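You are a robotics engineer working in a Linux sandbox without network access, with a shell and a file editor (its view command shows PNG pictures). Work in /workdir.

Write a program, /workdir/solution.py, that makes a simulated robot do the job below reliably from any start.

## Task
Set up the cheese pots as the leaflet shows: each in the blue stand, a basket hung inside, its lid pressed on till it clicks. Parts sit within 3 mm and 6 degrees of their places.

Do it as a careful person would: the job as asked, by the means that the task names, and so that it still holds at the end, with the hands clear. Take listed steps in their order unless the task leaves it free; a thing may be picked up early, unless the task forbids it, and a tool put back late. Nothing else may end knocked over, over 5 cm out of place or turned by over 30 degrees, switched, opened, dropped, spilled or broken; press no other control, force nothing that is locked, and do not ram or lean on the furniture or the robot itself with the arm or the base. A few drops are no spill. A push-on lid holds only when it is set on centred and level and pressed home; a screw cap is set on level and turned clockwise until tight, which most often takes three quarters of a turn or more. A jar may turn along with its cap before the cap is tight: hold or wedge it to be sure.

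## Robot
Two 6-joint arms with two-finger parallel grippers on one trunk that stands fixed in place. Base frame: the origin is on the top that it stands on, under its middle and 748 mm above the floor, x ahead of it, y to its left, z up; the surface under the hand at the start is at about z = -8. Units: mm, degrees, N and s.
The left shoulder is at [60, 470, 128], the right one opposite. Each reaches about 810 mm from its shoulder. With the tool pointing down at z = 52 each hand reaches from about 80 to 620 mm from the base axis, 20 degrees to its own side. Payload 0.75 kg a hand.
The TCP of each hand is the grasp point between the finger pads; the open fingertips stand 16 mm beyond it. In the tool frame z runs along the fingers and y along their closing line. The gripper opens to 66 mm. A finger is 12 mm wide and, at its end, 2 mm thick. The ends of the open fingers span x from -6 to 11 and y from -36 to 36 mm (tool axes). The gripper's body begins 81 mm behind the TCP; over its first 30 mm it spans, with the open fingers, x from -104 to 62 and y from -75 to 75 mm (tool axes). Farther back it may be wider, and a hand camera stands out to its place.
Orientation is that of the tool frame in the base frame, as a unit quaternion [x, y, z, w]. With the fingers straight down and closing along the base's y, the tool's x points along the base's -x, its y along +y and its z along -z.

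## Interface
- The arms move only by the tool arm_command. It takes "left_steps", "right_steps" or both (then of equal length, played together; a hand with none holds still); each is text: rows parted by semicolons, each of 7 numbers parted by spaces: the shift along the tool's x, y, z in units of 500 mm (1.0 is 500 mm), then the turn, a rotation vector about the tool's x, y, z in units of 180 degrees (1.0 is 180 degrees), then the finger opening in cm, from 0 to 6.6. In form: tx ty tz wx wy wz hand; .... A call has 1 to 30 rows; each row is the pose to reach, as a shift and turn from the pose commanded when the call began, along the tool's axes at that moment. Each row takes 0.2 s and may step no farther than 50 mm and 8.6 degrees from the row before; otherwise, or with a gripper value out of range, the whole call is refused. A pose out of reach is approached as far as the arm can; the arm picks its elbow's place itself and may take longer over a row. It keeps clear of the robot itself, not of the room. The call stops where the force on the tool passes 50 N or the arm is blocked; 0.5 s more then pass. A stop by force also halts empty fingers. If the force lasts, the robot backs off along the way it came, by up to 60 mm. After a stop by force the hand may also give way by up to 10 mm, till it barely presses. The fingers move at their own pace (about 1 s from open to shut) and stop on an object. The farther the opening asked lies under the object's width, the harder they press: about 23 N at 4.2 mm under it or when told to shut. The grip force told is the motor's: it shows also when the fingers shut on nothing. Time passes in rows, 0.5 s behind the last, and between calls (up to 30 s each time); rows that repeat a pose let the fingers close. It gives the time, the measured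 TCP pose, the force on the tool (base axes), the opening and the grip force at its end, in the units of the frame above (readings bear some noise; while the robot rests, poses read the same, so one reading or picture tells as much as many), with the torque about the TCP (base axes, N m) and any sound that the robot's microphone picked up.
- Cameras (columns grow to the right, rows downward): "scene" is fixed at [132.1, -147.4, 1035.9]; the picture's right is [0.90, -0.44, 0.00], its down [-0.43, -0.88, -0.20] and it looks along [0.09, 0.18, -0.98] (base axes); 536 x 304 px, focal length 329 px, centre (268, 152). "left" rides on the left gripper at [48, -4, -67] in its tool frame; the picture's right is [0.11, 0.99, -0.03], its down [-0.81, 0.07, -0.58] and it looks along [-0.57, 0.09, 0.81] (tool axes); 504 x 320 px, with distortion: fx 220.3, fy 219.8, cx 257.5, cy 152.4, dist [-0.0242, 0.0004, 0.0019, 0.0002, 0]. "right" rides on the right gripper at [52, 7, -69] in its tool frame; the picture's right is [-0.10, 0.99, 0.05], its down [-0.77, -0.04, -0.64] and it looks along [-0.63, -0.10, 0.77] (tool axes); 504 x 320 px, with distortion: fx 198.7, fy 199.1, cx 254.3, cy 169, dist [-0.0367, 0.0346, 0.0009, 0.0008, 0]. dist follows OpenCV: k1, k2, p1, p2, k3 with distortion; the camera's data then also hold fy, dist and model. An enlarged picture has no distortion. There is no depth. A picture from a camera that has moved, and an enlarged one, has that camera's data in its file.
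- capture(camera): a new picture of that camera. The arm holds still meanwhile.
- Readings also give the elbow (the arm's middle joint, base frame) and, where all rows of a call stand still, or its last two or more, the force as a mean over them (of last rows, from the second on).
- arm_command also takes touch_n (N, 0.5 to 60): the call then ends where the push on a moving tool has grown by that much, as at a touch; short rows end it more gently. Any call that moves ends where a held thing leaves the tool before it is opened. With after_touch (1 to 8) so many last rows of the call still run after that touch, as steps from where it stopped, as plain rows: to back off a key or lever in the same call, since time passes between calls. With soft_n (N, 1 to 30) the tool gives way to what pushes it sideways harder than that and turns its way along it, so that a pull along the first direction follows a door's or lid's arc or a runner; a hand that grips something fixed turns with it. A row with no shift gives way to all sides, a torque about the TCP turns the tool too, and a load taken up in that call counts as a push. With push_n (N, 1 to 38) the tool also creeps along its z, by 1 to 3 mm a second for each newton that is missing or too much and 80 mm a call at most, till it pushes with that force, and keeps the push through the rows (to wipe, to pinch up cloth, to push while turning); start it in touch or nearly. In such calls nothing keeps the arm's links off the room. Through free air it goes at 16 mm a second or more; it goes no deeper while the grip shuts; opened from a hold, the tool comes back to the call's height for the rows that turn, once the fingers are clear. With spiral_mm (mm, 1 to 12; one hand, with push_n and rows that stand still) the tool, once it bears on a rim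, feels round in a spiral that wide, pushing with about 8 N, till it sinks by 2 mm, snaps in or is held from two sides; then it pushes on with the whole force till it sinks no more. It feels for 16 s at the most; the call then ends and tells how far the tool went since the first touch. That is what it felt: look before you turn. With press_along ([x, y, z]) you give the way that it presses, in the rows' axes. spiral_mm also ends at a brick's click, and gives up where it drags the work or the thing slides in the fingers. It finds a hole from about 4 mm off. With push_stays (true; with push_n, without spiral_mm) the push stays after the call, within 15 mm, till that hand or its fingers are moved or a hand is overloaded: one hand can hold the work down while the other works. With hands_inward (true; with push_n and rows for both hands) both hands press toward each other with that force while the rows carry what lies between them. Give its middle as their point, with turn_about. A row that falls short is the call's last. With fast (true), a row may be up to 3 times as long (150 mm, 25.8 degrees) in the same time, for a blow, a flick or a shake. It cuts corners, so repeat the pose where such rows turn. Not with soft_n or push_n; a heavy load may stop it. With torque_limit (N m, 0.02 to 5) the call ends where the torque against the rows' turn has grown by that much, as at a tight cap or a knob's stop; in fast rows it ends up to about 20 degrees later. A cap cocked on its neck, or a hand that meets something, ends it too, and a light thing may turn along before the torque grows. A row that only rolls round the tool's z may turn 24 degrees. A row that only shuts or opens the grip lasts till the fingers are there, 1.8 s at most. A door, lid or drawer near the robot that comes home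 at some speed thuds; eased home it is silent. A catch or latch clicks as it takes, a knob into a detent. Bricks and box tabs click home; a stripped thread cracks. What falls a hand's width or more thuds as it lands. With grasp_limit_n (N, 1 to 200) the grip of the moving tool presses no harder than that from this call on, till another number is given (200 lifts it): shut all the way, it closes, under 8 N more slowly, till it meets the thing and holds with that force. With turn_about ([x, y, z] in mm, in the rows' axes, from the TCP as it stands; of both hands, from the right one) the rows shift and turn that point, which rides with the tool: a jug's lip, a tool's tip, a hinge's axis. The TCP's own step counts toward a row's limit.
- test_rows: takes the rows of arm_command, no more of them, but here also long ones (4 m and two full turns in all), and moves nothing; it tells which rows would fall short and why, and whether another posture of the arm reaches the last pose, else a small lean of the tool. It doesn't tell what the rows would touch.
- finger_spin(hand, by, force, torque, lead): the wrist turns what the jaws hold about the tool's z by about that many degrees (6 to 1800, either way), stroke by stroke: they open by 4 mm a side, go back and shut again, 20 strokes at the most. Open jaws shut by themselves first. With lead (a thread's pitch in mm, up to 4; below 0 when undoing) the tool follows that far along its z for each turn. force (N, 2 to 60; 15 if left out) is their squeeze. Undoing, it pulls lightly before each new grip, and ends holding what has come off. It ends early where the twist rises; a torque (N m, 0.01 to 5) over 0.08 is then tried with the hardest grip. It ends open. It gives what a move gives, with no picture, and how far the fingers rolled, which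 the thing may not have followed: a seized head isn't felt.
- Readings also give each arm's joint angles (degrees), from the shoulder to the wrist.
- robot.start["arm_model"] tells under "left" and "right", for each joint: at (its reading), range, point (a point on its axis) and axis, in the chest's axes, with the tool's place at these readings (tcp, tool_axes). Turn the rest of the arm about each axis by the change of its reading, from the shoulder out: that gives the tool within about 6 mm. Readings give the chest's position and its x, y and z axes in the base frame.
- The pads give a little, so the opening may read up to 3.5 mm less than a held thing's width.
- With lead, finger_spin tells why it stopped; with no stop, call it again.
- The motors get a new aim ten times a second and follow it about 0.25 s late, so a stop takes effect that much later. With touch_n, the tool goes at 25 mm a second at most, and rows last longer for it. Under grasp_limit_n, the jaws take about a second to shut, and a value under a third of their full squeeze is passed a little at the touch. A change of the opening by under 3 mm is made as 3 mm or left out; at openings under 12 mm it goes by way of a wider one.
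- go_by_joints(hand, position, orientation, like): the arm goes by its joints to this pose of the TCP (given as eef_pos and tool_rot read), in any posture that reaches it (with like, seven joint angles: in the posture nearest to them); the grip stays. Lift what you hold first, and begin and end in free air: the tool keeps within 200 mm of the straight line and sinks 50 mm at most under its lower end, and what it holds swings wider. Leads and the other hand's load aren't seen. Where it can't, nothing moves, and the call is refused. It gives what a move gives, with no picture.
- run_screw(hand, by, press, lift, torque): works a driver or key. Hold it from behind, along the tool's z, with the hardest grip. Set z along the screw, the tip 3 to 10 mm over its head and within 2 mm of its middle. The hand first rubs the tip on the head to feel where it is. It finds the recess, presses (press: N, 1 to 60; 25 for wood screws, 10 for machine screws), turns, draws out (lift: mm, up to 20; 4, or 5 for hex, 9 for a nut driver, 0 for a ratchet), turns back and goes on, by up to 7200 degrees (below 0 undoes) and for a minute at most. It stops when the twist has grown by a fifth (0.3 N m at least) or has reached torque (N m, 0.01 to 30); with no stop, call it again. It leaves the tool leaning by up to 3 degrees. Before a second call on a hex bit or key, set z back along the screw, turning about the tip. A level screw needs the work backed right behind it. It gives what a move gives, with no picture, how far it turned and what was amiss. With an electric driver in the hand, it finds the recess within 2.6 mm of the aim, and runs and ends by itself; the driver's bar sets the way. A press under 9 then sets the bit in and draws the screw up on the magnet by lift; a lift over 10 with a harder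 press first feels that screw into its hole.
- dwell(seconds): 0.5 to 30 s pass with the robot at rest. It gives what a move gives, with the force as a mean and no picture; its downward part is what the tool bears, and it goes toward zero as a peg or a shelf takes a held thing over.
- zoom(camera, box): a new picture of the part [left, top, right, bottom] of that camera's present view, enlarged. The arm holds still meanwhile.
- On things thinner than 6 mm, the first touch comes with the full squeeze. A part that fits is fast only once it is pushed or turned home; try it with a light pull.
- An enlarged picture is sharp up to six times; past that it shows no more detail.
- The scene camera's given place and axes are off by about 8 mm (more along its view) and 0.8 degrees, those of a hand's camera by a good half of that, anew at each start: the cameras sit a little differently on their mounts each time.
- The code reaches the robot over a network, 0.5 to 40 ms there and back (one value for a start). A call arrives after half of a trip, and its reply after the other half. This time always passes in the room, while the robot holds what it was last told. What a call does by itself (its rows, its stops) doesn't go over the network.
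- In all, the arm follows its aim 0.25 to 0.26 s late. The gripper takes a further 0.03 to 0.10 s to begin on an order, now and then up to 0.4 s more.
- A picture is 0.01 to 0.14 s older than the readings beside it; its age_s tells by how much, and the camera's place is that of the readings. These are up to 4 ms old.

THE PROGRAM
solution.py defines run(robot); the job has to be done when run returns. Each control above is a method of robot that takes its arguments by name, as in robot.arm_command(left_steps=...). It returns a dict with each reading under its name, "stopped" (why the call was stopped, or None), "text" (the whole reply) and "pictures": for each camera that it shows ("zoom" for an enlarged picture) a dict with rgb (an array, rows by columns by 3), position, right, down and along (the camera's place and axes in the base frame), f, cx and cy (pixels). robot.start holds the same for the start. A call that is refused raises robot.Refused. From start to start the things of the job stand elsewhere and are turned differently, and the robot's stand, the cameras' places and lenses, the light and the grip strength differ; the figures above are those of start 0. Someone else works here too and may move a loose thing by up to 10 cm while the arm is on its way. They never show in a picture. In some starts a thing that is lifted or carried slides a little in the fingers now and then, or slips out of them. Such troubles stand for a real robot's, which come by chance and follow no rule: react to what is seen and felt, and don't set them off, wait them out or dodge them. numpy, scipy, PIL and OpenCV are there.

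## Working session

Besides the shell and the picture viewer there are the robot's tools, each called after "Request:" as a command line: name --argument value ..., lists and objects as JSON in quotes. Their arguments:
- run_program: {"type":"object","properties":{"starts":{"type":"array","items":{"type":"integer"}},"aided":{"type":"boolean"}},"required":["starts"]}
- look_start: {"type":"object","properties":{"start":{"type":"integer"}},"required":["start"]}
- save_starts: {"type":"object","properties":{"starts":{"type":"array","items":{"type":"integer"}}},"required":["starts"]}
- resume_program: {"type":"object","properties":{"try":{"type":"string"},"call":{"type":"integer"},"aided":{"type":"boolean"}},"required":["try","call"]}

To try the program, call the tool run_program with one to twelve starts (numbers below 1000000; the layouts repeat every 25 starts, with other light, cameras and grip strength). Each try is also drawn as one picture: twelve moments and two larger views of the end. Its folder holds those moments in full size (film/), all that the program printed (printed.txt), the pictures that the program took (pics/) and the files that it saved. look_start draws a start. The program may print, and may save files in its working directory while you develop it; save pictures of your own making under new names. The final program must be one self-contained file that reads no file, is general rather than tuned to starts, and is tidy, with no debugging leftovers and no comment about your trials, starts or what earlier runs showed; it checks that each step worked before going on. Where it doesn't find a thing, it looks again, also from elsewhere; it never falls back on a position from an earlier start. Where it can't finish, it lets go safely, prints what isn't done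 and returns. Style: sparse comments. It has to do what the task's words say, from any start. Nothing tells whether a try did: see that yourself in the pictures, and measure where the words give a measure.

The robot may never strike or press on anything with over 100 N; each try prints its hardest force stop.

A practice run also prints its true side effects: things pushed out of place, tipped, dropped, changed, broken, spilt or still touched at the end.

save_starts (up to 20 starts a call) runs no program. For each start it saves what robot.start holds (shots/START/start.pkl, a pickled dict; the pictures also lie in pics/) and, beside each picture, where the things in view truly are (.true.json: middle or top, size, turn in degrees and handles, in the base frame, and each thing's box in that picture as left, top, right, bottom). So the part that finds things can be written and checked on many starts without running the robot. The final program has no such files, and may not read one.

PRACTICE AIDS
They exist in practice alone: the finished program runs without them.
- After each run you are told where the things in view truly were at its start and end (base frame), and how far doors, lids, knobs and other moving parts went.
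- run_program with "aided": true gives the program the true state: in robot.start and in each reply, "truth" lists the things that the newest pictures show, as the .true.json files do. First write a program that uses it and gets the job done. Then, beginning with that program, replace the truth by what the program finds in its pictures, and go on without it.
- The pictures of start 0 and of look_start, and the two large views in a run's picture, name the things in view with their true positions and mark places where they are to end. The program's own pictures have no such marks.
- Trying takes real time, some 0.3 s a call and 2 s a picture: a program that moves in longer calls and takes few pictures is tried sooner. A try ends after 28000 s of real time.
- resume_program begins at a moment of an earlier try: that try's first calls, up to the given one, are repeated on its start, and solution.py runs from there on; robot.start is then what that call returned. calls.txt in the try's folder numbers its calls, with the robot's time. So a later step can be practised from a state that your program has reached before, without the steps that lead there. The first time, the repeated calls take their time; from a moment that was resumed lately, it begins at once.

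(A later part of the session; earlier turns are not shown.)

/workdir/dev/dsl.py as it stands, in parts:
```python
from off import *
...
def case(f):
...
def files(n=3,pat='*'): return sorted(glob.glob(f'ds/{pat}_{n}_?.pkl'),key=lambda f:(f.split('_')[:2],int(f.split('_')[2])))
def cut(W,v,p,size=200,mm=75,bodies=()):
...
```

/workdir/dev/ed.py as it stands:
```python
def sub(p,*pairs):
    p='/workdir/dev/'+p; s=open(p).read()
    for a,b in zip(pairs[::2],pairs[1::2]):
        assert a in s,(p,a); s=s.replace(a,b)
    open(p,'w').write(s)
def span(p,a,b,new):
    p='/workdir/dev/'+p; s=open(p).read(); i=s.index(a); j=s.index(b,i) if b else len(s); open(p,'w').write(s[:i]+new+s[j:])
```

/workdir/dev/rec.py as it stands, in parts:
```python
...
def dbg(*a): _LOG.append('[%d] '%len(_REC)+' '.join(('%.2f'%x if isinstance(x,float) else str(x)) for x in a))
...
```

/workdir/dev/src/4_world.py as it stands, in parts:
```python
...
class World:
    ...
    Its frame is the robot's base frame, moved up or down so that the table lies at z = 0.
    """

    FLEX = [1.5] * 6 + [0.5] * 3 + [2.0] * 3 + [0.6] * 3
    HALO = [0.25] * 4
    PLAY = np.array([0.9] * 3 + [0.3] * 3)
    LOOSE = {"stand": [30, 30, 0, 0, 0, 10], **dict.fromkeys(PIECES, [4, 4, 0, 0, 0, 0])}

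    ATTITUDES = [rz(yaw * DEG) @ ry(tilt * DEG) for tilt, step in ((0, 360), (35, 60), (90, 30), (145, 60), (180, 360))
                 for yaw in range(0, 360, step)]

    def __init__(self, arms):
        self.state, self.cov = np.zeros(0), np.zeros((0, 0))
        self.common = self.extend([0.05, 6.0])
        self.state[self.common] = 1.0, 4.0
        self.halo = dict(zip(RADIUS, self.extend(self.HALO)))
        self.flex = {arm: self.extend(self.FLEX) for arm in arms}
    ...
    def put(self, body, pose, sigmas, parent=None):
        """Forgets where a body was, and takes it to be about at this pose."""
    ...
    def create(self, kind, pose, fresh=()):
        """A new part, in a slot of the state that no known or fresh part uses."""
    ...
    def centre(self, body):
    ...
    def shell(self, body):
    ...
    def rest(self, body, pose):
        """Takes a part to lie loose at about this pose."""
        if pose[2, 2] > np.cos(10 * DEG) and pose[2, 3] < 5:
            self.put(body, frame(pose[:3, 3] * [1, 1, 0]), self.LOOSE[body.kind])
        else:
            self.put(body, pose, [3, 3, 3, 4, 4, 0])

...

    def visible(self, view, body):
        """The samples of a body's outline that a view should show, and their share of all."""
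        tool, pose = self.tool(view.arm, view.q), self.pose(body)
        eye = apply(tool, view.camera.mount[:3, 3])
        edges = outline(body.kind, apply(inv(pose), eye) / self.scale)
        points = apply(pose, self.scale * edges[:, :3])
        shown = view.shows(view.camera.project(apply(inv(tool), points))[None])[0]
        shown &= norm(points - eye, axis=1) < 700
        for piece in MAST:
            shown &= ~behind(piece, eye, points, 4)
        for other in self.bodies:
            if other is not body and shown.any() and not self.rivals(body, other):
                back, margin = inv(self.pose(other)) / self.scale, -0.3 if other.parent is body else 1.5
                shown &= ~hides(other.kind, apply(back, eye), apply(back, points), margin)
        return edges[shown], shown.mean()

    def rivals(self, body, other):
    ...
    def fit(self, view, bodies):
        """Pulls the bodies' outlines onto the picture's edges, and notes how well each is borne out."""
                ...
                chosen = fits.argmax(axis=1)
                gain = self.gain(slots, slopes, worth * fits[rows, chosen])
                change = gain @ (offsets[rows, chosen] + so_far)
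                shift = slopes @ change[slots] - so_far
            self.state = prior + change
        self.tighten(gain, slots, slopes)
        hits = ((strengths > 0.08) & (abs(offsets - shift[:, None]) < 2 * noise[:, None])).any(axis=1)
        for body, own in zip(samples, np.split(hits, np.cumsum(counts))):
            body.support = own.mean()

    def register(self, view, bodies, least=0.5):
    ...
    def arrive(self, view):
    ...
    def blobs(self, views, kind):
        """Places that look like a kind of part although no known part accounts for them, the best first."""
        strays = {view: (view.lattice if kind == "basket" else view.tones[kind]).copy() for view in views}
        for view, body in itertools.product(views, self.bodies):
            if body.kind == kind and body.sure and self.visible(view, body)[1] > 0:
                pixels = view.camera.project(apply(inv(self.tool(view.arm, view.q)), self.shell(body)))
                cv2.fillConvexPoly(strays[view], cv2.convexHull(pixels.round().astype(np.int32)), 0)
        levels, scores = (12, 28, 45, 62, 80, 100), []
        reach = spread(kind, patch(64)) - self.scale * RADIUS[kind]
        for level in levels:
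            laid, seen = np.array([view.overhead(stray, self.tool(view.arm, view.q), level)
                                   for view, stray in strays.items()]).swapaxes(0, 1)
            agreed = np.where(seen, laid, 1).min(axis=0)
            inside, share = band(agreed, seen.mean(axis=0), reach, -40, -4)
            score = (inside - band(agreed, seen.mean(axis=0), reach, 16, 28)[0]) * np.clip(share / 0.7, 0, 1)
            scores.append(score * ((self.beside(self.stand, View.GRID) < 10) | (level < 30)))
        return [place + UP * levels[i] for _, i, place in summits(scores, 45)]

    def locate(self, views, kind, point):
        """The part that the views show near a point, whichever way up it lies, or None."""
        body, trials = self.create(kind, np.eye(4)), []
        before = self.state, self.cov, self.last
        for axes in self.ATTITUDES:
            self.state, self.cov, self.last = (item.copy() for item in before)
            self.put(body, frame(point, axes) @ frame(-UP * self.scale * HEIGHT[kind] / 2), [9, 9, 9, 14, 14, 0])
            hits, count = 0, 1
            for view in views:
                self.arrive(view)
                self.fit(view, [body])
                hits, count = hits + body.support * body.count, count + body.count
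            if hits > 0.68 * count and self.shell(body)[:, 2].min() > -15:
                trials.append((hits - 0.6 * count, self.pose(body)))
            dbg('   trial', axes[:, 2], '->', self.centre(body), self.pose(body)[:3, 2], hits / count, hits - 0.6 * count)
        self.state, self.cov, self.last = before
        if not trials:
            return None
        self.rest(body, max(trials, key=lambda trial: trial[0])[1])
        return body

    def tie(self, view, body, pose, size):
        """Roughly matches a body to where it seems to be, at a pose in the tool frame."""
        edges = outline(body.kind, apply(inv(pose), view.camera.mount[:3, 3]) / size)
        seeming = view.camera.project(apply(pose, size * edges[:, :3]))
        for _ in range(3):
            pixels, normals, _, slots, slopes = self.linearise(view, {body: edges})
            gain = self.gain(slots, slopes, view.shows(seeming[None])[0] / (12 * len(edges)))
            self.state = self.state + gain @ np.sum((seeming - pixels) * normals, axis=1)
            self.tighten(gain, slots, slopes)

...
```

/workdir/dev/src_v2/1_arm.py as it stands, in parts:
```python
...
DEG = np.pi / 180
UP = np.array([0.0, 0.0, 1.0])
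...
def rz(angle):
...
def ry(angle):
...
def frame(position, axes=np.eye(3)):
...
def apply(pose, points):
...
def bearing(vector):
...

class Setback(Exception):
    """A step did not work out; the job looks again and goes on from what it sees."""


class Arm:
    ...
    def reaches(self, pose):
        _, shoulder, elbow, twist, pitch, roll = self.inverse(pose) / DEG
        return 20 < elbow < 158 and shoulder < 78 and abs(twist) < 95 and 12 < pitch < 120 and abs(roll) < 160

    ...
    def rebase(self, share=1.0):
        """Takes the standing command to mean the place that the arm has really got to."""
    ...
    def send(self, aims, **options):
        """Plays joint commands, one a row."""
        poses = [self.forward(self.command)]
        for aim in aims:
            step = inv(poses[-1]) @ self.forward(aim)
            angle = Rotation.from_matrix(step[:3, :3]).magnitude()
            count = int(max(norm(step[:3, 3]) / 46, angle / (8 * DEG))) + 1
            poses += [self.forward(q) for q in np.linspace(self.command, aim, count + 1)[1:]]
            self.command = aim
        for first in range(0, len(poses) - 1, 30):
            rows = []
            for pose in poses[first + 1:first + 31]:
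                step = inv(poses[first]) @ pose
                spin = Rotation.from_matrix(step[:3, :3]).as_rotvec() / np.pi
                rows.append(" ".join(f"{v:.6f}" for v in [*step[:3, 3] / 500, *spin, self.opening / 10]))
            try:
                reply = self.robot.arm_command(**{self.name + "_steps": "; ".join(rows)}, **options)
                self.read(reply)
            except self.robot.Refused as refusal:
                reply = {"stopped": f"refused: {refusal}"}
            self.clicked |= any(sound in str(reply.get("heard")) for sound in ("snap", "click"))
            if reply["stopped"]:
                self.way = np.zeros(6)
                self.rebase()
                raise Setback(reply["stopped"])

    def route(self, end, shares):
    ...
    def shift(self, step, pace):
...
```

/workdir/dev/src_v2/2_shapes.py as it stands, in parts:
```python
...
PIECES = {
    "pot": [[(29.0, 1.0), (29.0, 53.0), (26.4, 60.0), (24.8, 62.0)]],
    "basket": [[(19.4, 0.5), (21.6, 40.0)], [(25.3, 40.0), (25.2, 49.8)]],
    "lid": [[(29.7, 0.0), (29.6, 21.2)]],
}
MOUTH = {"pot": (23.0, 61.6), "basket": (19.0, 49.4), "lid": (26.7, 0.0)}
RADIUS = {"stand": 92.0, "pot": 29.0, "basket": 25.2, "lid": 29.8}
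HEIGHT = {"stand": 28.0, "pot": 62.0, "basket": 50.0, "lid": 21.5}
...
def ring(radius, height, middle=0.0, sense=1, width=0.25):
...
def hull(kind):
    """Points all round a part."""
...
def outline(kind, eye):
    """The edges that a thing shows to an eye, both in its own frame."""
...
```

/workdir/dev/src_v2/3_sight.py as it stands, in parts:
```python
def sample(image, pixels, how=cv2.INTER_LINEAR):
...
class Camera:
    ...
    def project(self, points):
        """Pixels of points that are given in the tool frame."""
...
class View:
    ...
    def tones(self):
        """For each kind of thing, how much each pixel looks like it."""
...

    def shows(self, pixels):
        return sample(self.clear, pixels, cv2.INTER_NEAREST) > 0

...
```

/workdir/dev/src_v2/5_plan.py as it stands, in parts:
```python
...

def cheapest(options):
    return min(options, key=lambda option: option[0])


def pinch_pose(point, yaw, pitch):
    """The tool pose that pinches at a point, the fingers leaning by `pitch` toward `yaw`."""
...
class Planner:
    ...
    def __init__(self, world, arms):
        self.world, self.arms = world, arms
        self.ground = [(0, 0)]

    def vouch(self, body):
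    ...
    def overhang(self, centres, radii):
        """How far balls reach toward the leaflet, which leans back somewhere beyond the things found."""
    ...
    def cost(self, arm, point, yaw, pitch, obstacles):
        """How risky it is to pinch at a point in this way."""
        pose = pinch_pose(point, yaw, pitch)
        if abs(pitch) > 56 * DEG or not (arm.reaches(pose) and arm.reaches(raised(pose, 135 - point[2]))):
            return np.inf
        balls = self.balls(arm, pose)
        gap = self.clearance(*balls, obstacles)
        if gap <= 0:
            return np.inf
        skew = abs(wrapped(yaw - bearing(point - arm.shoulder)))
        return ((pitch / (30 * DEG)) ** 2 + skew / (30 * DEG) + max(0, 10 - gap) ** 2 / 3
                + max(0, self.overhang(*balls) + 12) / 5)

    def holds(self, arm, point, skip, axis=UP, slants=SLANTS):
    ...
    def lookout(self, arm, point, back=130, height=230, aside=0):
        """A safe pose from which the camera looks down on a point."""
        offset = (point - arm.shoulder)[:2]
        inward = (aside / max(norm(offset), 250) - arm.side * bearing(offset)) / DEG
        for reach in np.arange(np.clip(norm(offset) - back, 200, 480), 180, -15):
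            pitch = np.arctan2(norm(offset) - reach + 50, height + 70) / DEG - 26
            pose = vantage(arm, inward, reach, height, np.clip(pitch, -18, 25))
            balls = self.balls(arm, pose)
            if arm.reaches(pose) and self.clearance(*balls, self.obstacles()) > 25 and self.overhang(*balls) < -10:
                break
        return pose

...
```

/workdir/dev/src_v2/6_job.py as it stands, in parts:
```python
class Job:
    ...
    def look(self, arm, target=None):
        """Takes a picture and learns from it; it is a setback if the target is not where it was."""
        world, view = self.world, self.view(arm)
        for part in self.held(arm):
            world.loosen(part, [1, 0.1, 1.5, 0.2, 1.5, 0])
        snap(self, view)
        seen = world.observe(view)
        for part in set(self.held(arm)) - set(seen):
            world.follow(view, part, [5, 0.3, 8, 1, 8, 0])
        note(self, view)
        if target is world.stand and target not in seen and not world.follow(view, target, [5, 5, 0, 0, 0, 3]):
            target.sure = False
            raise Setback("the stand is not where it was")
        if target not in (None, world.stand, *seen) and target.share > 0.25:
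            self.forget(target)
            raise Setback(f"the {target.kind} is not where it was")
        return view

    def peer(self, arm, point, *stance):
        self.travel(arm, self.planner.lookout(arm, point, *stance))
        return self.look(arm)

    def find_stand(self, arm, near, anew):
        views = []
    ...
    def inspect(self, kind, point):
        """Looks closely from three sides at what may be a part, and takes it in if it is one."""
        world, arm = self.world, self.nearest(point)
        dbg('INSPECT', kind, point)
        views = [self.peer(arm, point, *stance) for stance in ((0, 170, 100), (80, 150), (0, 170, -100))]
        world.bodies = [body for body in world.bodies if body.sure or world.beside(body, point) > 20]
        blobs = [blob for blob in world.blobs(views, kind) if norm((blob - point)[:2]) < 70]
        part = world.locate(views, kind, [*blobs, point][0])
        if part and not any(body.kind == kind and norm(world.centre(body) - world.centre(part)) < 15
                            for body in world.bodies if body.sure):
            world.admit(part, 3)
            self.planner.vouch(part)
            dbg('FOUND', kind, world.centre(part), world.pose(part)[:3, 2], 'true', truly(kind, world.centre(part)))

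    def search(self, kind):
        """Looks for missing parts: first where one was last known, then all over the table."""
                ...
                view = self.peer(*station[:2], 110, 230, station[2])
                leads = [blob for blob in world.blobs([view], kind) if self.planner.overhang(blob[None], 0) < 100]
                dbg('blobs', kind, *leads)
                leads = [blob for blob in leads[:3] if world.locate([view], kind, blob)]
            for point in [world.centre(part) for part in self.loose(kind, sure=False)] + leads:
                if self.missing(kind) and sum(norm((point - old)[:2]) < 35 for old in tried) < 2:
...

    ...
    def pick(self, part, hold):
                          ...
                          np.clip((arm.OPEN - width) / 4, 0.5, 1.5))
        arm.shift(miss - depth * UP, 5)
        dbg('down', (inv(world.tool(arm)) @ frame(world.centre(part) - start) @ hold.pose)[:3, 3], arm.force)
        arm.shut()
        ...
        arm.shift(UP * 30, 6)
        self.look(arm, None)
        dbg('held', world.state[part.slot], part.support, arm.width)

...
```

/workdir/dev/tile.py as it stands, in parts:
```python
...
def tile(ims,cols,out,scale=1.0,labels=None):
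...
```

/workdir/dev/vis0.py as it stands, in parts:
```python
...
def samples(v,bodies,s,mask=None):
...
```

```bash
cd /workdir/dev; python3 - <<'E'
from ed import *
sub('src/2_shapes.py','''RADIUS = {''','''# The unevenness of brightness that tells a part's open end from its closed one.
MOTTLE = {"pot": 0.23, "basket": 0.33, "lid": 0.33}
RADIUS = {''')
sub('src/4_world.py','''    def visible(self, view, body):
        """The samples of a body's outline that a view should show, and their share of all."""
        tool, pose = self.tool(view.arm, view.q), self.pose(body)
        eye = apply(tool, view.camera.mount[:3, 3])
        edges = outline(body.kind, apply(inv(pose), eye) / self.scale)
        points = apply(pose, self.scale * edges[:, :3])
        shown = view.shows(view.camera.project(apply(inv(tool), points))[None])[0]
        shown &= norm(points - eye, axis=1) < 700
''','''    def eye(self, view, body):
        """The camera's place in a body's own frame."""
        return apply(inv(self.pose(body)) @ self.tool(view.arm, view.q), view.camera.mount[:3, 3]) / self.scale

    def sighted(self, view, body, samples):
        """The pixels of samples on a body, and which of them are in sight."""
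        tool = self.tool(view.arm, view.q)
        eye, points = apply(tool, view.camera.mount[:3, 3]), apply(self.pose(body), self.scale * samples[:, :3])
        pixels = view.camera.project(apply(inv(tool), points))
        shown = view.shows(pixels[None])[0] & (norm(points - eye, axis=1) < 700)
''',
'''        return edges[shown], shown.mean()
''','''        return pixels, shown

    def visible(self, view, body):
        """The samples of a body's outline that a view should show, and their share of all."""
        edges = outline(body.kind, self.eye(view, body))
        _, shown = self.sighted(view, body, edges)
        return edges[shown], shown.mean()

    def reversal(self, view, part):
        """How much, from 0 to 1, a part seems to show its open end for its closed one or the other way round."""
        eye, pieces = self.eye(view, part), PIECES[part.kind]
        radius, height = pieces[-1][-1] if eye[2] > 0 else pieces[0][0]
        face = np.vstack([ring(share * radius, height)[::2] for share in (0.3, 0.5, 0.65, 0.78, 0.88)])
        pixels, shown = self.sighted(view, part, face)
        if shown.mean() < 0.6 or abs(eye[2] - height) < 0.45 * norm(eye[:2]):
            return 0.0
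        dark, bright = np.percentile(sample(view.image, pixels[None, shown]).mean(axis=2), [10, 90])
        hollow = 2 * np.log((bright - dark + 1e-3) / MOTTLE[part.kind])
        return np.clip(-hollow if abs(height - MOUTH[part.kind][1]) < 1 else hollow, 0, 1)
''',
'''            body.support = own.mean()
''','''            loose = not body.parent and body is not self.stand
            body.support = own.mean() * (1 - 0.6 * (loose and self.reversal(view, body)))
''',
'''(level < 30)))''','''(level < 30) | (len(views) > 1)))''')
span('src/4_world.py','    def locate(self, views','    def tie(','''    def trial(self, views, part, middle, sigmas):
        """Fits a part from a guess at its middle's pose, and learns nothing; gives the misfit and that pose."""
        before, half = (self.state, self.cov, self.last), frame(UP * self.scale * HEIGHT[part.kind] / 2)
        self.state, self.cov, self.last = (item.copy() for item in before)
        self.put(part, middle @ inv(half), sigmas)
        misfit = 0
        for view in views:
            self.arrive(view)
            self.fit(view, [part])
            misfit += (0.68 - part.support) * part.count
        result = misfit + 200 * (self.shell(part)[:, 2].min() < -15), self.pose(part) @ half
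        self.state, self.cov, self.last = before
        return result

    def locate(self, views, kind, point):
        """The part that the views show near a point, whichever way up it lies, or None."""
        part = self.create(kind, np.eye(4))
        rough = [self.trial(views, part, frame(point, axes), [9, 9, 9, 14, 14, 0]) for axes in self.ATTITUDES]
        misfit, middle = cheapest(self.trial(views, part, guess, [4, 4, 4, 5, 5, 0])
                                  for _, pose in sorted(rough, key=lambda trial: trial[0])[:4]
                                  for guess in (pose, pose @ frame(0, ry(np.pi)), frame(pose[:3, 3])))
        self.rest(part, middle @ frame(-UP * self.scale * HEIGHT[kind] / 2))
        self.why = misfit, cheapest(rough)[0], middle
        return part if misfit < 0 else None

''')
sub('src/5_plan.py','''def cheapest(options):
    return min(options, key=lambda option: option[0])


''','')
sub('src/1_arm.py','''class Setback(''','''def cheapest(options):
    return min(options, key=lambda option: option[0])


class Setback(''')
E
cat > t9.py <<'E'
from dsl import *
n=int(sys.argv[1])
for f in files(n,sys.argv[2]):
    W,views,kind,p,t=case(f); t0=time.time()
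    if n==3:
        views=[views[1],views[0],views[2]]
        p=[*[b for b in W.blobs(views,kind) if norm((b-p)[:2])<70],p][0]
    d=norm(np.array(t['centre'][:2])-p[:2]) if t else 999
    b=W.locate(views,kind,p); m,r,P=W.why
    tz=t and np.array(t['centre'])+[0,0,W.state[1]]
    tl=np.degrees(np.arccos(P[2,2].clip(-1,1))); ok=b and t and norm(P[:3,3]-tz)<(14 if n==3 else 30) and (n==1 or abs(tl-t['tilt'])<9)
    print('%-16s'%f[3:-8],kind[0],'OK  ' if ok else 'BAD ' if b else 'miss' if d<60 else '-   ','%4.0f %4.0f'%(m,r),'' if d>60 else 'guess %s err %s tilt %.0f/%d'%((p-tz).round(),(P[:3,3]-tz).round(),tl,t['tilt']),'%.1fs'%(time.time()-t0))
E
OMP_NUM_THREADS=1 python3 t9.py 3 '*' | tr -s ' '
```

```text
020_start5_116 p OK -80 -77 guess [ 8. -8. 14.] err [ 5. -6. 0.] tilt 0/0 7.0s
020_start8_106 l OK -38 -37 guess [1. 2. 3.] err [0. 2. 1.] tilt 0/0 4.2s
021_start12_212 l OK -38 -40 guess [-3. 4. 2.] err [-0. 3. -1.] tilt 0/0 6.3s
021_start15_55 l BAD -36 -33 guess [ 0. -4. 5.] err [-0. -2. 3.] tilt 15/0 5.4s
021_start15_87 p OK -82 -84 guess [ 2. -7. 18.] err [-1. -3. 4.] tilt 1/0 5.9s
021_start20_47 l OK -52 -47 guess [-5. 2. 1.] err [-4. 1. -1.] tilt 1/0 6.9s
021_start22_58 p OK -96 -68 guess [-48. 29. 32.] err [-2. -2. 1.] tilt 3/0 7.6s
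021_start23_50 p OK -63 -62 guess [-1. 9. 14.] err [-4. 5. 1.] tilt 0/0 4.9s
021_start23_63 p OK -79 -8 guess [-1. 6. 14.] err [-5. 5. 1.] tilt 0/0 6.4s
021_start24_95 p OK -100 -101 guess [ 0. 1. 15.] err [-1. 3. 2.] tilt 0/0 4.6s
022_start1_48 b OK -45 -44 guess [-2. -3. 4.] err [-0. -1. 4.] tilt 0/0 8.8s
022_start1_71 p OK -25 -24 guess [-1. -8. 2.] err [-1. -2. 4.] tilt 0/0 5.8s
022_start1_79 p - 77 77 7.0s
022_start1_88 p OK -66 -65 guess [-4. 1. 21.] err [-0. -2. 3.] tilt 1/0 5.7s
022_start1_98 p OK -66 -68 guess [-7. 1. 21.] err [-1. -1. 4.] tilt 0/0 6.7s
022_start1_108 p OK -42 -26 guess [-1. -8. 1.] err [-1. -2. 3.] tilt 0/0 5.9s
022_start1_131 p - 23 23 5.4s
022_start1_142 p OK -53 -52 guess [ 2. -5. 21.] err [ 0. -1. 2.] tilt 1/0 4.4s
022_start1_148 b OK -53 -31 guess [-1. -2. 3.] err [-0. -0. 3.] tilt 0/0 4.3s
022_start1_156 b OK -4 7 guess [ -5. 10. -10.] err [ 1. -8. 1.] tilt 5/0 3.6s
022_start1_164 b OK -18 -11 guess [ -8. 4. -10.] err [-1. 1. 1.] tilt 5/0 3.6s
022_start1_173 b - 70 63 4.6s
022_start1_183 b BAD -1 14 4.0s
022_start1_196 b - 109 107 4.6s
022_start1_215 b BAD -4 76 3.8s
022_start1_254 p OK -36 -37 guess [ 3. 1. -14.] err [-1. -2. 3.] tilt 92/91 4.4s
022_start1_334 p OK -48 -20 guess [ 7. 3. 18.] err [-1. -3. 3.] tilt 91/90 4.5s
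022_start1_453 b OK -62 -62 guess [-1. -1. 2.] err [-0. -0. 3.] tilt 1/0 4.6s
022_start1_462 b miss 52 75 guess [ 1. -54. 25.] err [ 10. -60. 2.] tilt 93/0 4.3s
022_start1_473 b miss 15 23 guess [-6. 8. 24.] err [ 1. -7. -1.] tilt 164/82 3.3s
022_start1_521 b OK -39 -41 guess [0. 1. 7.] err [0. 0. 2.] tilt 82/82 4.6s
022_start1_565 b OK -61 -57 guess [-1. -2. 2.] err [-0. -2. 3.] tilt 1/0 4.4s
022_start1_572 b - 56 75 3.6s
022_start1_581 b OK -61 -58 guess [-0. 0. 2.] err [1. 1. 1.] tilt 1/0 4.5s
022_start1_647 l OK -67 -52 guess [3. 1. 3.] err [-1. -3. 3.] tilt 177/180 4.1s
022_start2_66 p OK -77 -76 guess [ 1. 7. 20.] err [-4. -2. 2.] tilt 0/0 4.0s
022_start2_136 p OK -59 41 guess [ 30. -45. -19.] err [-1. -2. -1.] tilt 180/180 4.0s
022_start2_144 p OK -46 -33 guess [ 30. -39. -19.] err [-1. -2. -1.] tilt 179/180 3.7s
022_start2_169 p - 120 45 4.1s
022_start2_185 p BAD -20 -15 3.2s
022_start2_196 p OK -41 -42 guess [ 9. -9. 14.] err [-1. -2. -0.] tilt 179/180 4.0s
022_start2_256 p OK -72 -29 guess [ 0. 0. 31.] err [-1. -1. 1.] tilt 1/0 3.8s
022_start2_281 p OK -39 -31 guess [-7. 0. 20.] err [-3. -2. -1.] tilt 1/0 3.3s
022_start2_384 b OK -48 -46 guess [-2. 0. 5.] err [-5. -2. 3.] tilt 83/82 4.0s
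022_start2_402 b OK -53 -53 guess [-4. -1. 5.] err [-5. -2. 2.] tilt 82/81 4.1s
022_start2_484 b OK -65 -63 guess [-2. -3. 1.] err [-2. -2. 2.] tilt 0/0 4.0s
022_start2_545 l OK -51 -51 guess [-7. 3. 2.] err [-2. -2. -3.] tilt 176/180 3.5s
022_start2_672 l OK -67 -57 guess [-2. 1. 2.] err [-5. -2. 3.] tilt 179/180 3.6s
022_start2_699 l OK -65 -68 guess [-4. 1. 2.] err [-4. -0. 2.] tilt 179/180 3.6s
022_start4_47 p OK -72 -71 guess [-2. 0. 14.] err [-5. -1. 3.] tilt 0/0 3.6s
022_start4_69 p OK -58 -55 guess [-4. 4. 19.] err [-6. -2. 2.] tilt 0/0 3.4s
022_start4_132 p OK -71 -68 guess [-9. -7. 16.] err [-6. -1. 2.] tilt 91/90 3.9s
022_start4_212 b OK -105 -105 guess [3. 1. 4.] err [-5. -2. 0.] tilt 82/82 4.3s
022_start4_229 b OK -93 -88 guess [ 4. -1. -12.] err [-5. -2. 3.] tilt 81/82 4.4s
022_start4_246 b OK -79 -74 guess [2. 1. 5.] err [-5. -3. 3.] tilt 82/83 4.5s
022_start4_264 b OK -109 -105 guess [ 6. -1. -12.] err [-4. -3. 0.] tilt 82/82 4.4s
022_start4_282 b OK -93 -93 guess [ 6. -1. -11.] err [-5. -2. 3.] tilt 82/83 4.3s
```

```bash
cd /workdir/dev; python3 - <<'E'
from ed import *
sub('src/4_world.py','''            misfit += (0.68 - part.support) * part.count
        result = misfit + 200 * (self.shell(part)[:, 2].min() < -15), self.pose(part) @ half
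        self.state, self.cov, self.last = before
        return result
''','''            misfit += 4 + (0.68 - part.support) * part.count
        middle, sunk = self.pose(part) @ half, self.shell(part)[:, 2].min() < -15
        self.state, self.cov, self.last = before
        return misfit + 8 * (middle[2, 2] < np.cos(6 * DEG)) + 200 * sunk, middle
''','''    def locate(self, views, kind, point):
        """The part that the views show near a point, whichever way up it lies, or None."""
''','''    def locate(self, views, kind, points):
        """The part that the views show near some points, whichever way up it lies, or None."""
''','''[9, 9, 9, 14, 14, 0]) for axes in self.ATTITUDES]
''','''[9, 9, 9, 14, 14, 0])
                 for point in points for axes in self.ATTITUDES]
''')
sub('t9.py',"    if n==3:\n","    pts=[p]\n    if n==3:\n","        p=[*[b for b in W.blobs(views,kind) if norm((b-p)[:2])<70],p][0]","        pts+=[b for b in W.blobs(views,kind) if norm((b-p)[:2])<70][:1]","kind,p); m","kind,pts); m")
E
grep 022 a.log b.log; OMP_NUM_THREADS=1 timeout 570 python3 t9.py 3 '*' | tr -s ' ' > o.txt; grep -c OK o.txt; grep -v " OK " o.txt; grep -E "start1_7..|start3|start4_[3-9]" o.txt
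```

```text
a.log:022_start1 1142
a.log:022_start3 673
b.log:022_start2 802
b.log:022_start4 629
58
022_start1_79 p - 97 97 4.3s
022_start1_131 p - 43 43 6.8s
022_start1_156 b miss 8 19 guess [ -5. 10. -10.] err [ 1. -8. 1.] tilt 5/0 4.0s
022_start1_173 b - 90 83 4.8s
022_start1_183 b - 19 34 4.0s
022_start1_196 b - 129 127 4.8s
022_start1_215 b - 16 96 6.3s
022_start1_462 b miss 72 95 guess [ 1. -54. 25.] err [ 10. -60. 2.] tilt 93/0 4.4s
022_start1_473 b miss 46 39 guess [ 9. -10. 7.] err [-1. -4. -1.] tilt 156/82 5.8s
022_start1_572 b - 76 95 6.1s
022_start2_169 p - 132 65 4.3s
022_start2_185 p BAD -0 5 5.7s
022_start3_341 b miss 25 16 guess [ -8. 10. -13.] err [ 0. -0. 1.] tilt 177/180 7.5s
022_start3_387 b - 79 80 4.5s
022_start4_534 l BAD -1 7 guess [ -4. -3. -20.] err [ -1. 6. -16.] tilt 6/58 6.5s
022_start1_71 p OK -13 -12 guess [ -1. -2. -50.] err [-1. -2. 4.] tilt 0/0 6.3s
022_start1_79 p - 97 97 4.3s
022_start1_771 l OK -17 -16 guess [-8. 2. 3.] err [-1. -2. 4.] tilt 1/0 6.6s
022_start3_50 p OK -58 -56 guess [ 3. -2. -2.] err [ 4. -2. 2.] tilt 0/0 7.3s
022_start3_76 p OK -21 -21 guess [-3. 2. -0.] err [ 2. -0. 5.] tilt 92/90 7.2s
022_start3_176 p OK -35 -30 guess [ -6. 0. -17.] err [ 3. -3. 4.] tilt 88/90 7.3s
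022_start3_278 b OK -49 -48 guess [ 2. -2. 1.] err [ 2. -2. 1.] tilt 0/0 4.8s
022_start3_341 b miss 25 16 guess [ -8. 10. -13.] err [ 0. -0. 1.] tilt 177/180 7.5s
022_start3_348 l OK -29 -31 guess [4. 3. 2.] err [2. 1. 1.] tilt 2/0 6.9s
022_start3_380 b OK -50 -49 guess [ 3. -7. -11.] err [ 1. -1. -1.] tilt 82/82 7.4s
022_start3_387 b - 79 80 4.5s
022_start3_396 b OK -45 -44 guess [ 15. -16. -11.] err [ 2. -1. -0.] tilt 82/82 7.4s
022_start3_479 l OK -32 -31 guess [ 3. -1. 2.] err [3. 0. 1.] tilt 2/0 7.3s
022_start3_567 l OK -18 -22 guess [-5. 6. 2.] err [ 3. -2. -5.] tilt 176/180 6.5s
022_start4_47 p OK -60 -59 guess [-5. -3. -3.] err [-5. -1. 3.] tilt 0/0 6.9s
022_start4_69 p OK -46 -43 guess [-4. 4. 19.] err [-6. -2. 2.] tilt 0/0 6.6s
022_start4_363 b OK -46 -43 guess [-13. 0. 5.] err [-5. 0. 1.] tilt 83/83 8.1s
022_start4_444 l OK -30 -30 guess [-7. -1. 1.] err [-5. -1. -0.] tilt 34/35 7.1s
022_start4_534 l BAD -1 7 guess [ -4. -3. -20.] err [ -1. 6. -16.] tilt 6/58 6.5s
022_start4_542 l OK -36 -33 guess [-4. 0. -4.] err [-5. -2. 0.] tilt 57/58 6.6s
```

```bash
cd /workdir/dev; OMP_NUM_THREADS=1 python3 - <<'E'
from dsl import *
ims=[];lab=[]
for n,ax in (('022_start3_341',[0,0,-1]),('022_start1_473',[.89,-.45,.14]),('022_start4_534',[-.09,-.81,.59])):
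    W,views,kind,p,t=case(files(3,n)[0]); c=np.array(t['centre'])+[0,0,W.state[1]]; ax=np.array(ax)/norm(ax)
    b=W.create(kind,np.eye(4)); W.put(b,frame(c,rz(bearing(ax))@ry(np.arccos(ax[2])))@frame(-UP*HEIGHT[kind]/2*W.scale),[4,4,4,5,5,0])
    for v in [views[1],views[0],views[2]]:
        W.arrive(v); W.fit(v,[b]); print(n,b.support,b.count,W.reversal(v,b),W.pose(b)[:3,2],W.centre(b)-c)
        ims+=[cut(W,v,c,300,65),cut(W,v,c,300,65,[b])]; lab+=['','']
tile(ims,6,'t.png',1,lab)
E
```

```text
022_start3_341 0.78125 96 0.0 [ 0.02 -0.01 -1.  ] [1.02 0.13 0.6 ]
022_start3_341 0.7384615384615385 65 0.0 [ 0.02 -0.02 -1.  ] [ 1.13 -0.07  0.32]
022_start3_341 0.6493506493506493 77 0.0 [ 0.01 -0.01 -1.  ] [ 1.26 -0.01 -0.16]
022_start1_473 0.31020408163265306 98 1.0 [ 0.9  -0.43  0.1 ] [-0.3  -2.19  2.86]
022_start1_473 0.2938775510204082 98 1.0 [ 0.89 -0.44  0.08] [-0.57 -2.04  3.03]
022_start1_473 0.0 22 0.0 [ 0.89 -0.44  0.08] [-0.57 -2.04  3.03]
022_start4_534 1.0 58 0.0 [-0.1  -0.82  0.56] [-4.41 -1.59  0.78]
022_start4_534 1.0 58 0.0 [-0.1  -0.84  0.54] [-4.63 -1.63  0.71]
022_start4_534 0.9655172413793104 58 0.0 [-0.1  -0.84  0.54] [-4.37 -1.69  0.57]
```

View /workdir/dev/t.png

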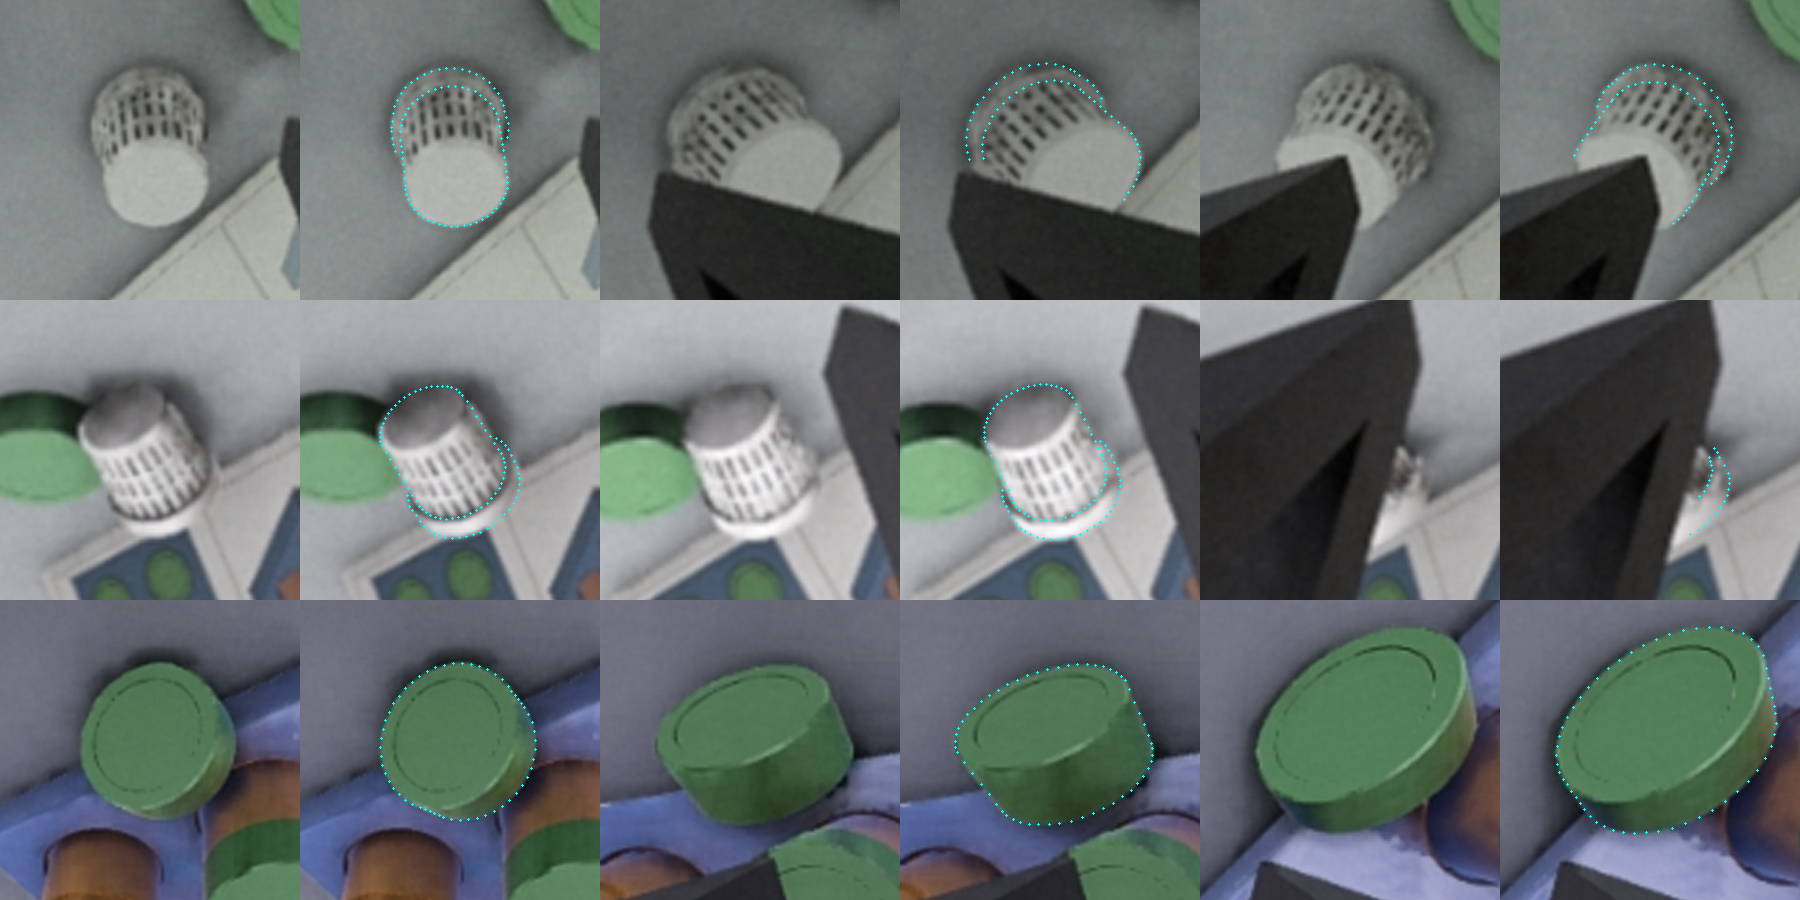

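```bash
cd /workdir/dev; python3 - <<'E'
from ed import *
sub('src/4_world.py','''        if shown.mean() < 0.6 or abs(eye[2] - height) < 0.45 * norm(eye[:2]):''','''        if shown.mean() < 0.6 or abs(eye[2] - height) < 0.45 * norm(eye[:2]) or abs(self.pose(part)[2, 2]) < 0.5:''',
'''            misfit += 4 + (0.68 - part.support) * part.count
''','''            misfit += 4 + (0.8 - 0.25 * self.likeness(view, part) - part.support) * part.count
''','''    def trial(self''','''    def likeness(self, view, part):
        """How much of a part's middle has the looks of its kind."""
        pixels, shown = self.sighted(view, part, (hull(part.kind) + UP * HEIGHT[part.kind] / 2) / 2)
        return np.sum(sample(view.traces(part.kind), pixels[None]) * shown) / max(shown.sum(), 1)

    def trial(self''','''(view.lattice if kind == "basket" else view.tones[kind]).copy()''','view.traces(kind).copy()',
'''((0, 360), (35, 60), (90, 30), (145, 60), (180, 360))''','''((0, 360), (45, 45), (90, 30), (135, 60), (180, 360))''')
sub('src/3_sight.py','''    def shows(self''','''    def traces(self, kind):
        """How much each pixel looks like a part of this kind, whichever way up."""
        return self.lattice if kind == "basket" else self.tones[kind]

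    def shows(self''')
sub('t9.py',"'%4.0f %4.0f'%(m,r)","'%4.0f %4.0f'%(m,r),b and np.array([W.likeness(v,b) for v in views])")
E
export OMP_NUM_THREADS=1; (timeout 570 python3 t9.py 3 '022_start[12]_*' | tr -s ' ' > o2.txt) & (python3 t9.py 3 '02[01]*';  python3 t9.py 3 '022_start[34]_*') | tr -s ' ' > o.txt; wait; cat o2.txt >> o.txt; grep -c OK o.txt; grep -v " OK " o.txt; grep " OK " o.txt | sort -k4 -n -r | head -12 | cut -c1-110
```

```text
57
022_start3_341 b miss 17 16 None guess [ -8. 10. -13.] err [ 2. -1. -4.] tilt 173/180 7.6s
022_start3_387 b - 63 65 None 4.4s
022_start1_48 b miss 1 2 None guess [-2. -3. 4.] err [ 0. -2. 4.] tilt 1/0 5.4s
022_start1_79 p - 109 117 None 4.9s
022_start1_131 p - 27 28 None 7.7s
022_start1_156 b miss 3 37 None guess [ -5. 10. -10.] err [ 1. -8. 1.] tilt 5/0 4.0s
022_start1_173 b - 122 115 None 4.9s
022_start1_183 b - 52 49 None 4.2s
022_start1_196 b - 144 141 None 5.2s
022_start1_215 b - 56 107 None 6.6s
022_start1_462 b miss 77 102 None guess [ 1. -54. 25.] err [-13. -55. -6.] tilt 125/0 4.5s
022_start1_473 b miss 7 16 None guess [ 9. -10. 7.] err [-6. 3. 9.] tilt 94/82 5.9s
022_start1_572 b - 56 56 None 6.1s
022_start2_136 p miss 59 63 None guess [ 30. -45. -19.] err [ 2. -15. 26.] tilt 121/180 7.1s
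022_start2_169 p - 113 267 None 4.2s
022_start2_185 p BAD -16 -11 [1. 1. 0.] 6.0s
022_start1_164 b OK -3 19 [1. 0. 1.] guess [ -8. 4. -10.] err [ 0. -4. -5.] tilt 5/0 4.0s
022_start1_581 b OK -12 -10 [0.06 0.01 0.13] guess [-0. 0. 2.] err [1. 1. 2.] tilt 1/0 4.9s
022_start1_148 b OK -12 10 [0.29 0. 0.04] guess [-1. -2. 3.] err [-0. -1. 3.] tilt 0/0 4.8s
022_start1_453 b OK -15 -15 [0.08 0.1 0.04] guess [-1. -1. 2.] err [-0. -0. 3.] tilt 1/0 4.6s
022_start1_565 b OK -16 -16 [0.3 0.07 0.04] guess [-1. -2. 2.] err [-1. -1. 3.] tilt 1/0 4.5s
022_start3_278 b OK -17 -14 [0.29 0.03 0. ] guess [ 2. -2. 1.] err [ 2. -2. 1.] tilt 1/0 4.8s
022_start2_196 p OK -29 -32 [0.99 0.38 0.52] guess [ 12. -12. -3.] err [-1. -2. -0.] tilt 179/180 7.3s
022_start1_71 p OK -31 -30 [1. 0.96 0. ] guess [ -1. -2. -50.] err [-2. -2. 4.] tilt 0/0 7.5s
022_start1_771 l OK -33 -33 [1. 1. 1.] guess [-8. 2. 3.] err [-0. -2. 3.] tilt 0/0 6.4s
022_start1_254 p OK -35 -36 [0.9 1. 0.84] guess [ 3. 1. -14.] err [-1. -2. 3.] tilt 92/91 7.5s
022_start2_144 p OK -37 -25 [0.99 0.99 0.19] guess [ 30. -39. -19.] err [-1. -2. -1.] tilt 179/180 6.6s
022_start2_484 b OK -40 -37 [0.49 0.27 0.22] guess [-2. -3. 1.] err [-1. -2. 1.] tilt 1/0 4.7s
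```

```bash
cd /workdir/dev; python3 - <<'E'
from ed import *
sub('src/4_world.py','0.8 - 0.25 * self.likeness','0.7 - 0.15 * self.likeness')
sub('src/2_shapes.py','(21.6, 40.0)]','(21.8, 43.0)]')
E
export OMP_NUM_THREADS=1; (timeout 570 python3 t9.py 3 '022_start[12]_*' | tr -s ' ' > o2.txt) & (python3 t9.py 3 '02[01]*';  python3 t9.py 3 '022_start[34]_*') | tr -s ' ' > o.txt; wait; cat o2.txt >> o.txt; grep -c OK o.txt; grep -v " OK " o.txt; grep " OK " o.txt | sort -k4 -n -r | head -6 | cut -c1-110
```

```text
59
022_start3_387 b - 47 72 None 4.4s
022_start1_79 p - 94 98 None 4.5s
022_start1_131 p - 25 25 None 7.3s
022_start1_156 b miss 5 25 None guess [ -5. 10. -10.] err [ 1. -7. 1.] tilt 5/0 3.8s
022_start1_173 b - 85 95 None 4.6s
022_start1_183 b - 26 26 None 4.0s
022_start1_196 b - 108 107 None 4.7s
022_start1_215 b - 50 62 None 6.5s
022_start1_462 b miss 50 61 None guess [ 1. -54. 25.] err [ -7. -36. 16.] tilt 79/0 4.4s
022_start1_473 b miss 0 17 None guess [ 9. -10. 7.] err [-1. -4. -2.] tilt 103/82 5.7s
022_start1_572 b - 48 40 None 5.5s
022_start2_136 p miss 53 59 None guess [ 30. -45. -19.] err [ 2. -15. 26.] tilt 121/180 7.2s
022_start2_169 p - 95 245 None 4.2s
022_start2_185 p BAD -16 -11 [1. 1. 0.] 6.0s
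022_start1_164 b OK -13 13 [0.95 0. 1. ] guess [ -8. 4. -10.] err [-1. -0. -0.] tilt 5/0 3.8s
022_start3_341 b OK -16 28 [0.4 0.44 0.52] guess [ -8. 10. -13.] err [ 2. -0. -1.] tilt 179/180 7.3s
022_start1_48 b OK -31 -29 [0.13 0.01 0.02] guess [-2. -3. 4.] err [ 0. -2. 3.] tilt 1/0 4.8s
022_start1_771 l OK -33 -33 [1. 1. 1.] guess [-8. 2. 3.] err [-0. -2. 3.] tilt 0/0 6.4s
022_start1_71 p OK -33 -32 [1. 0.96 0. ] guess [ -1. -2. -50.] err [-2. -2. 4.] tilt 0/0 6.6s
022_start2_196 p OK -35 -37 [0.99 0.38 0.52] guess [ 12. -12. -3.] err [-1. -2. -0.] tilt 179/180 7.1s
```

```bash
cd /workdir/dev; export OMP_NUM_THREADS=1; (timeout 570 python3 t9.py 1 '022_start1_*' | tr -s ' ' > o2.txt) & (python3 t9.py 1 '02[01]*';  python3 t9.py 1 '022_start[234]_*') | tr -s ' ' > o.txt; wait; cat o2.txt >> o.txt; awk '{print $2,$3}' o.txt | sort | uniq -c; grep -E " (miss|BAD) " o.txt | cut -c1-120
```

```text
     60 b -
      9 b BAD
     15 b OK
      6 b miss
      6 l -
     11 l OK
     10 p -
      8 p BAD
     24 p OK
      4 p miss
021_start23_57 p BAD -3 2 [0.99] 1.3s
022_start2_162 p BAD -1 5 [0.45] 1.3s
022_start2_172 p miss 8 5 None guess [ 6. 9. -19.] err [ 1. -2. -3.] tilt 84/180 1.0s
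022_start2_179 p BAD -4 -2 [1.] 1.2s
022_start2_478 b BAD -2 14 [0.39] 1.5s
022_start3_272 b miss 18 12 None guess [-26. -39. -13.] err [-21. -47. -7.] tilt 104/0 1.2s
022_start3_374 b BAD -10 -4 [0.41] 1.3s
022_start4_206 b BAD -17 -15 [0.78] 1.4s
022_start4_223 b BAD -20 -12 [0.95] 1.4s
022_start4_240 b BAD -13 -12 [0.86] 1.4s
022_start1_65 p BAD -16 -16 [0.87] 1.4s
022_start1_82 p BAD -1 5 [1.] guess [ 17. -11. -67.] err [ 25. -20. -53.] tilt 100/0 1.2s
022_start1_90 p BAD -6 -1 [1.] guess [ 38. -38. -51.] err [ 42. -38. -49.] tilt 33/0 1.4s
022_start1_92 p miss 0 -1 None guess [ -4. -32. -67.] err [ 3. -40. -59.] tilt 2/0 1.2s
022_start1_102 p BAD -6 -3 [1.] guess [ 29. -50. -51.] err [ 18. -40. -33.] tilt 31/0 1.3s
022_start1_110 p miss 8 11 None guess [ 14. -11. -51.] err [ 26. -17. -53.] tilt 96/0 1.4s
022_start1_112 p miss 2 28 None guess [ 56. -14. -67.] err [ 39. 1. -57.] tilt 11/0 1.1s
022_start1_135 p BAD -15 9 [1.] guess [ 8. 31. -51.] err [ 9. 34. -16.] tilt 1/0 1.4s
022_start1_150 b miss 1 5 None guess [ -5. 10. -10.] err [-1. -1. -5.] tilt 8/0 1.3s
022_start1_205 b miss 1 -0 None guess [ -2. -2. -11.] err [-0. 1. -7.] tilt 3/0 1.3s
022_start1_209 b BAD -3 13 [0.89] 1.3s
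022_start1_219 b BAD -13 -20 [1.] 1.4s
022_start1_219 b BAD -12 -14 [1.] 1.5s
022_start1_221 b BAD -7 -3 [1.] 1.4s
022_start1_455 b miss 8 9 None guess [ 1. -54. 25.] err [-25. -54. 13.] tilt 100/0 1.3s
022_start1_467 b miss 6 7 None guess [-18. 32. 7.] err [-20. 19. 14.] tilt 106/82 1.4s
022_start1_559 b miss 15 7 None guess [ 7. -44. -11.] err [ 7. -44. -11.] tilt 90/0 0.7s
```

```bash
cd /workdir/dev; python3 - <<'E'
from ed import *
sub('src/4_world.py','def locate(self, views, kind, points):','def locate(self, views, kind, points, slack=0):',
'''        self.why = misfit, cheapest(rough)[0], middle
        return part if misfit < 0 else None''','''        dbg('locate', kind, len(views), misfit, middle[:3, 3], middle[:3, 2])
        return part if misfit < slack else None''',
'''        if pose[2, 2] > np.cos(10 * DEG) and pose[2, 3] < 5:''','''        if pose[2, 2] > np.cos(10 * DEG) and pose[2, 3] < 6:''')
sub('src/1_arm.py','20 < elbow < 158','20 < elbow < 147',
'''            if reply["stopped"]:
                self.way = np.zeros(6)
                self.rebase()
                raise Setback(reply["stopped"])
''','''            if fault := reply["stopped"] or next((key for key in reply if "out of reach" in key), None):
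                self.way = np.zeros(6)
                self.rebase()
                raise Setback(fault)
''')
sub('src/5_plan.py','''        self.ground = [(0, 0)]
''','''        self.ground, self.failed = [(0, 0)], []
''','''        return ((pitch / (30 * DEG)) ** 2 + skew / (30 * DEG) + max(0, 10 - gap) ** 2 / 3
                + max(0, self.overhang(*balls) + 12) / 5)
''','''        failures = sum(norm((pose - old)[:3, 3]) < 20 and norm((pose - old)[:3, :3]) < 0.4 for old in self.failed)
        return ((pitch / (30 * DEG)) ** 2 + skew / (30 * DEG) + max(0, 10 - gap) ** 2 / 3
                + max(0, self.overhang(*balls) + 12) / 5 + 4 * failures**2)
''','/ DEG - 26\n','/ DEG - (18 if aside else 26)\n')
sub('src/6_job.py','''((0, 170, 100), (80, 150), (0, 170, -100))''','''((80, 150), (0, 170, 100), (0, 170, -100))''',
'[*blobs, point][0])','[point, *blobs[:1]])',
'''                leads = [blob for blob in world.blobs([view], kind) if self.planner.overhang(blob[None], 0) < 100]
                dbg('blobs', kind, *leads)
                leads = [blob for blob in leads[:3] if world.locate([view], kind, blob)]
''','''                blobs = [blob for blob in world.blobs([view], kind)
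                         if self.planner.overhang(blob[None], 0) < 100 and abs(blob[1]) < 630]
                dbg('blobs', kind, *blobs)
                leads = [world.centre(part) for blob in blobs[:3]
                         if (part := world.locate([view], kind, [blob], 10 * self.searches[kind]))]
''',
'''        if target not in (None, world.stand, *seen) and target.share > 0.25:''','''        if target not in (None, world.stand, *seen) and (target.share > 0.25 or target not in world.bodies):''',
'''        arm.shift(miss - depth * UP, 5)
''','''        self.planner.failed.append(hold.pose)
        arm.shift(miss - depth * UP, 5)
''','''        self.look(arm, None)
''','''        self.look(arm)
        self.planner.failed.pop()
''')
E
sed -i 's/^off.dbg=.*/def _d(*a): World.why=(a[3],0,frame(a[4],np.c_[a[5],a[5],a[5]]))\noff.dbg=_d/' dsl.py; ./mk.sh hooks.py rec.py
```

```text
(no output)
```

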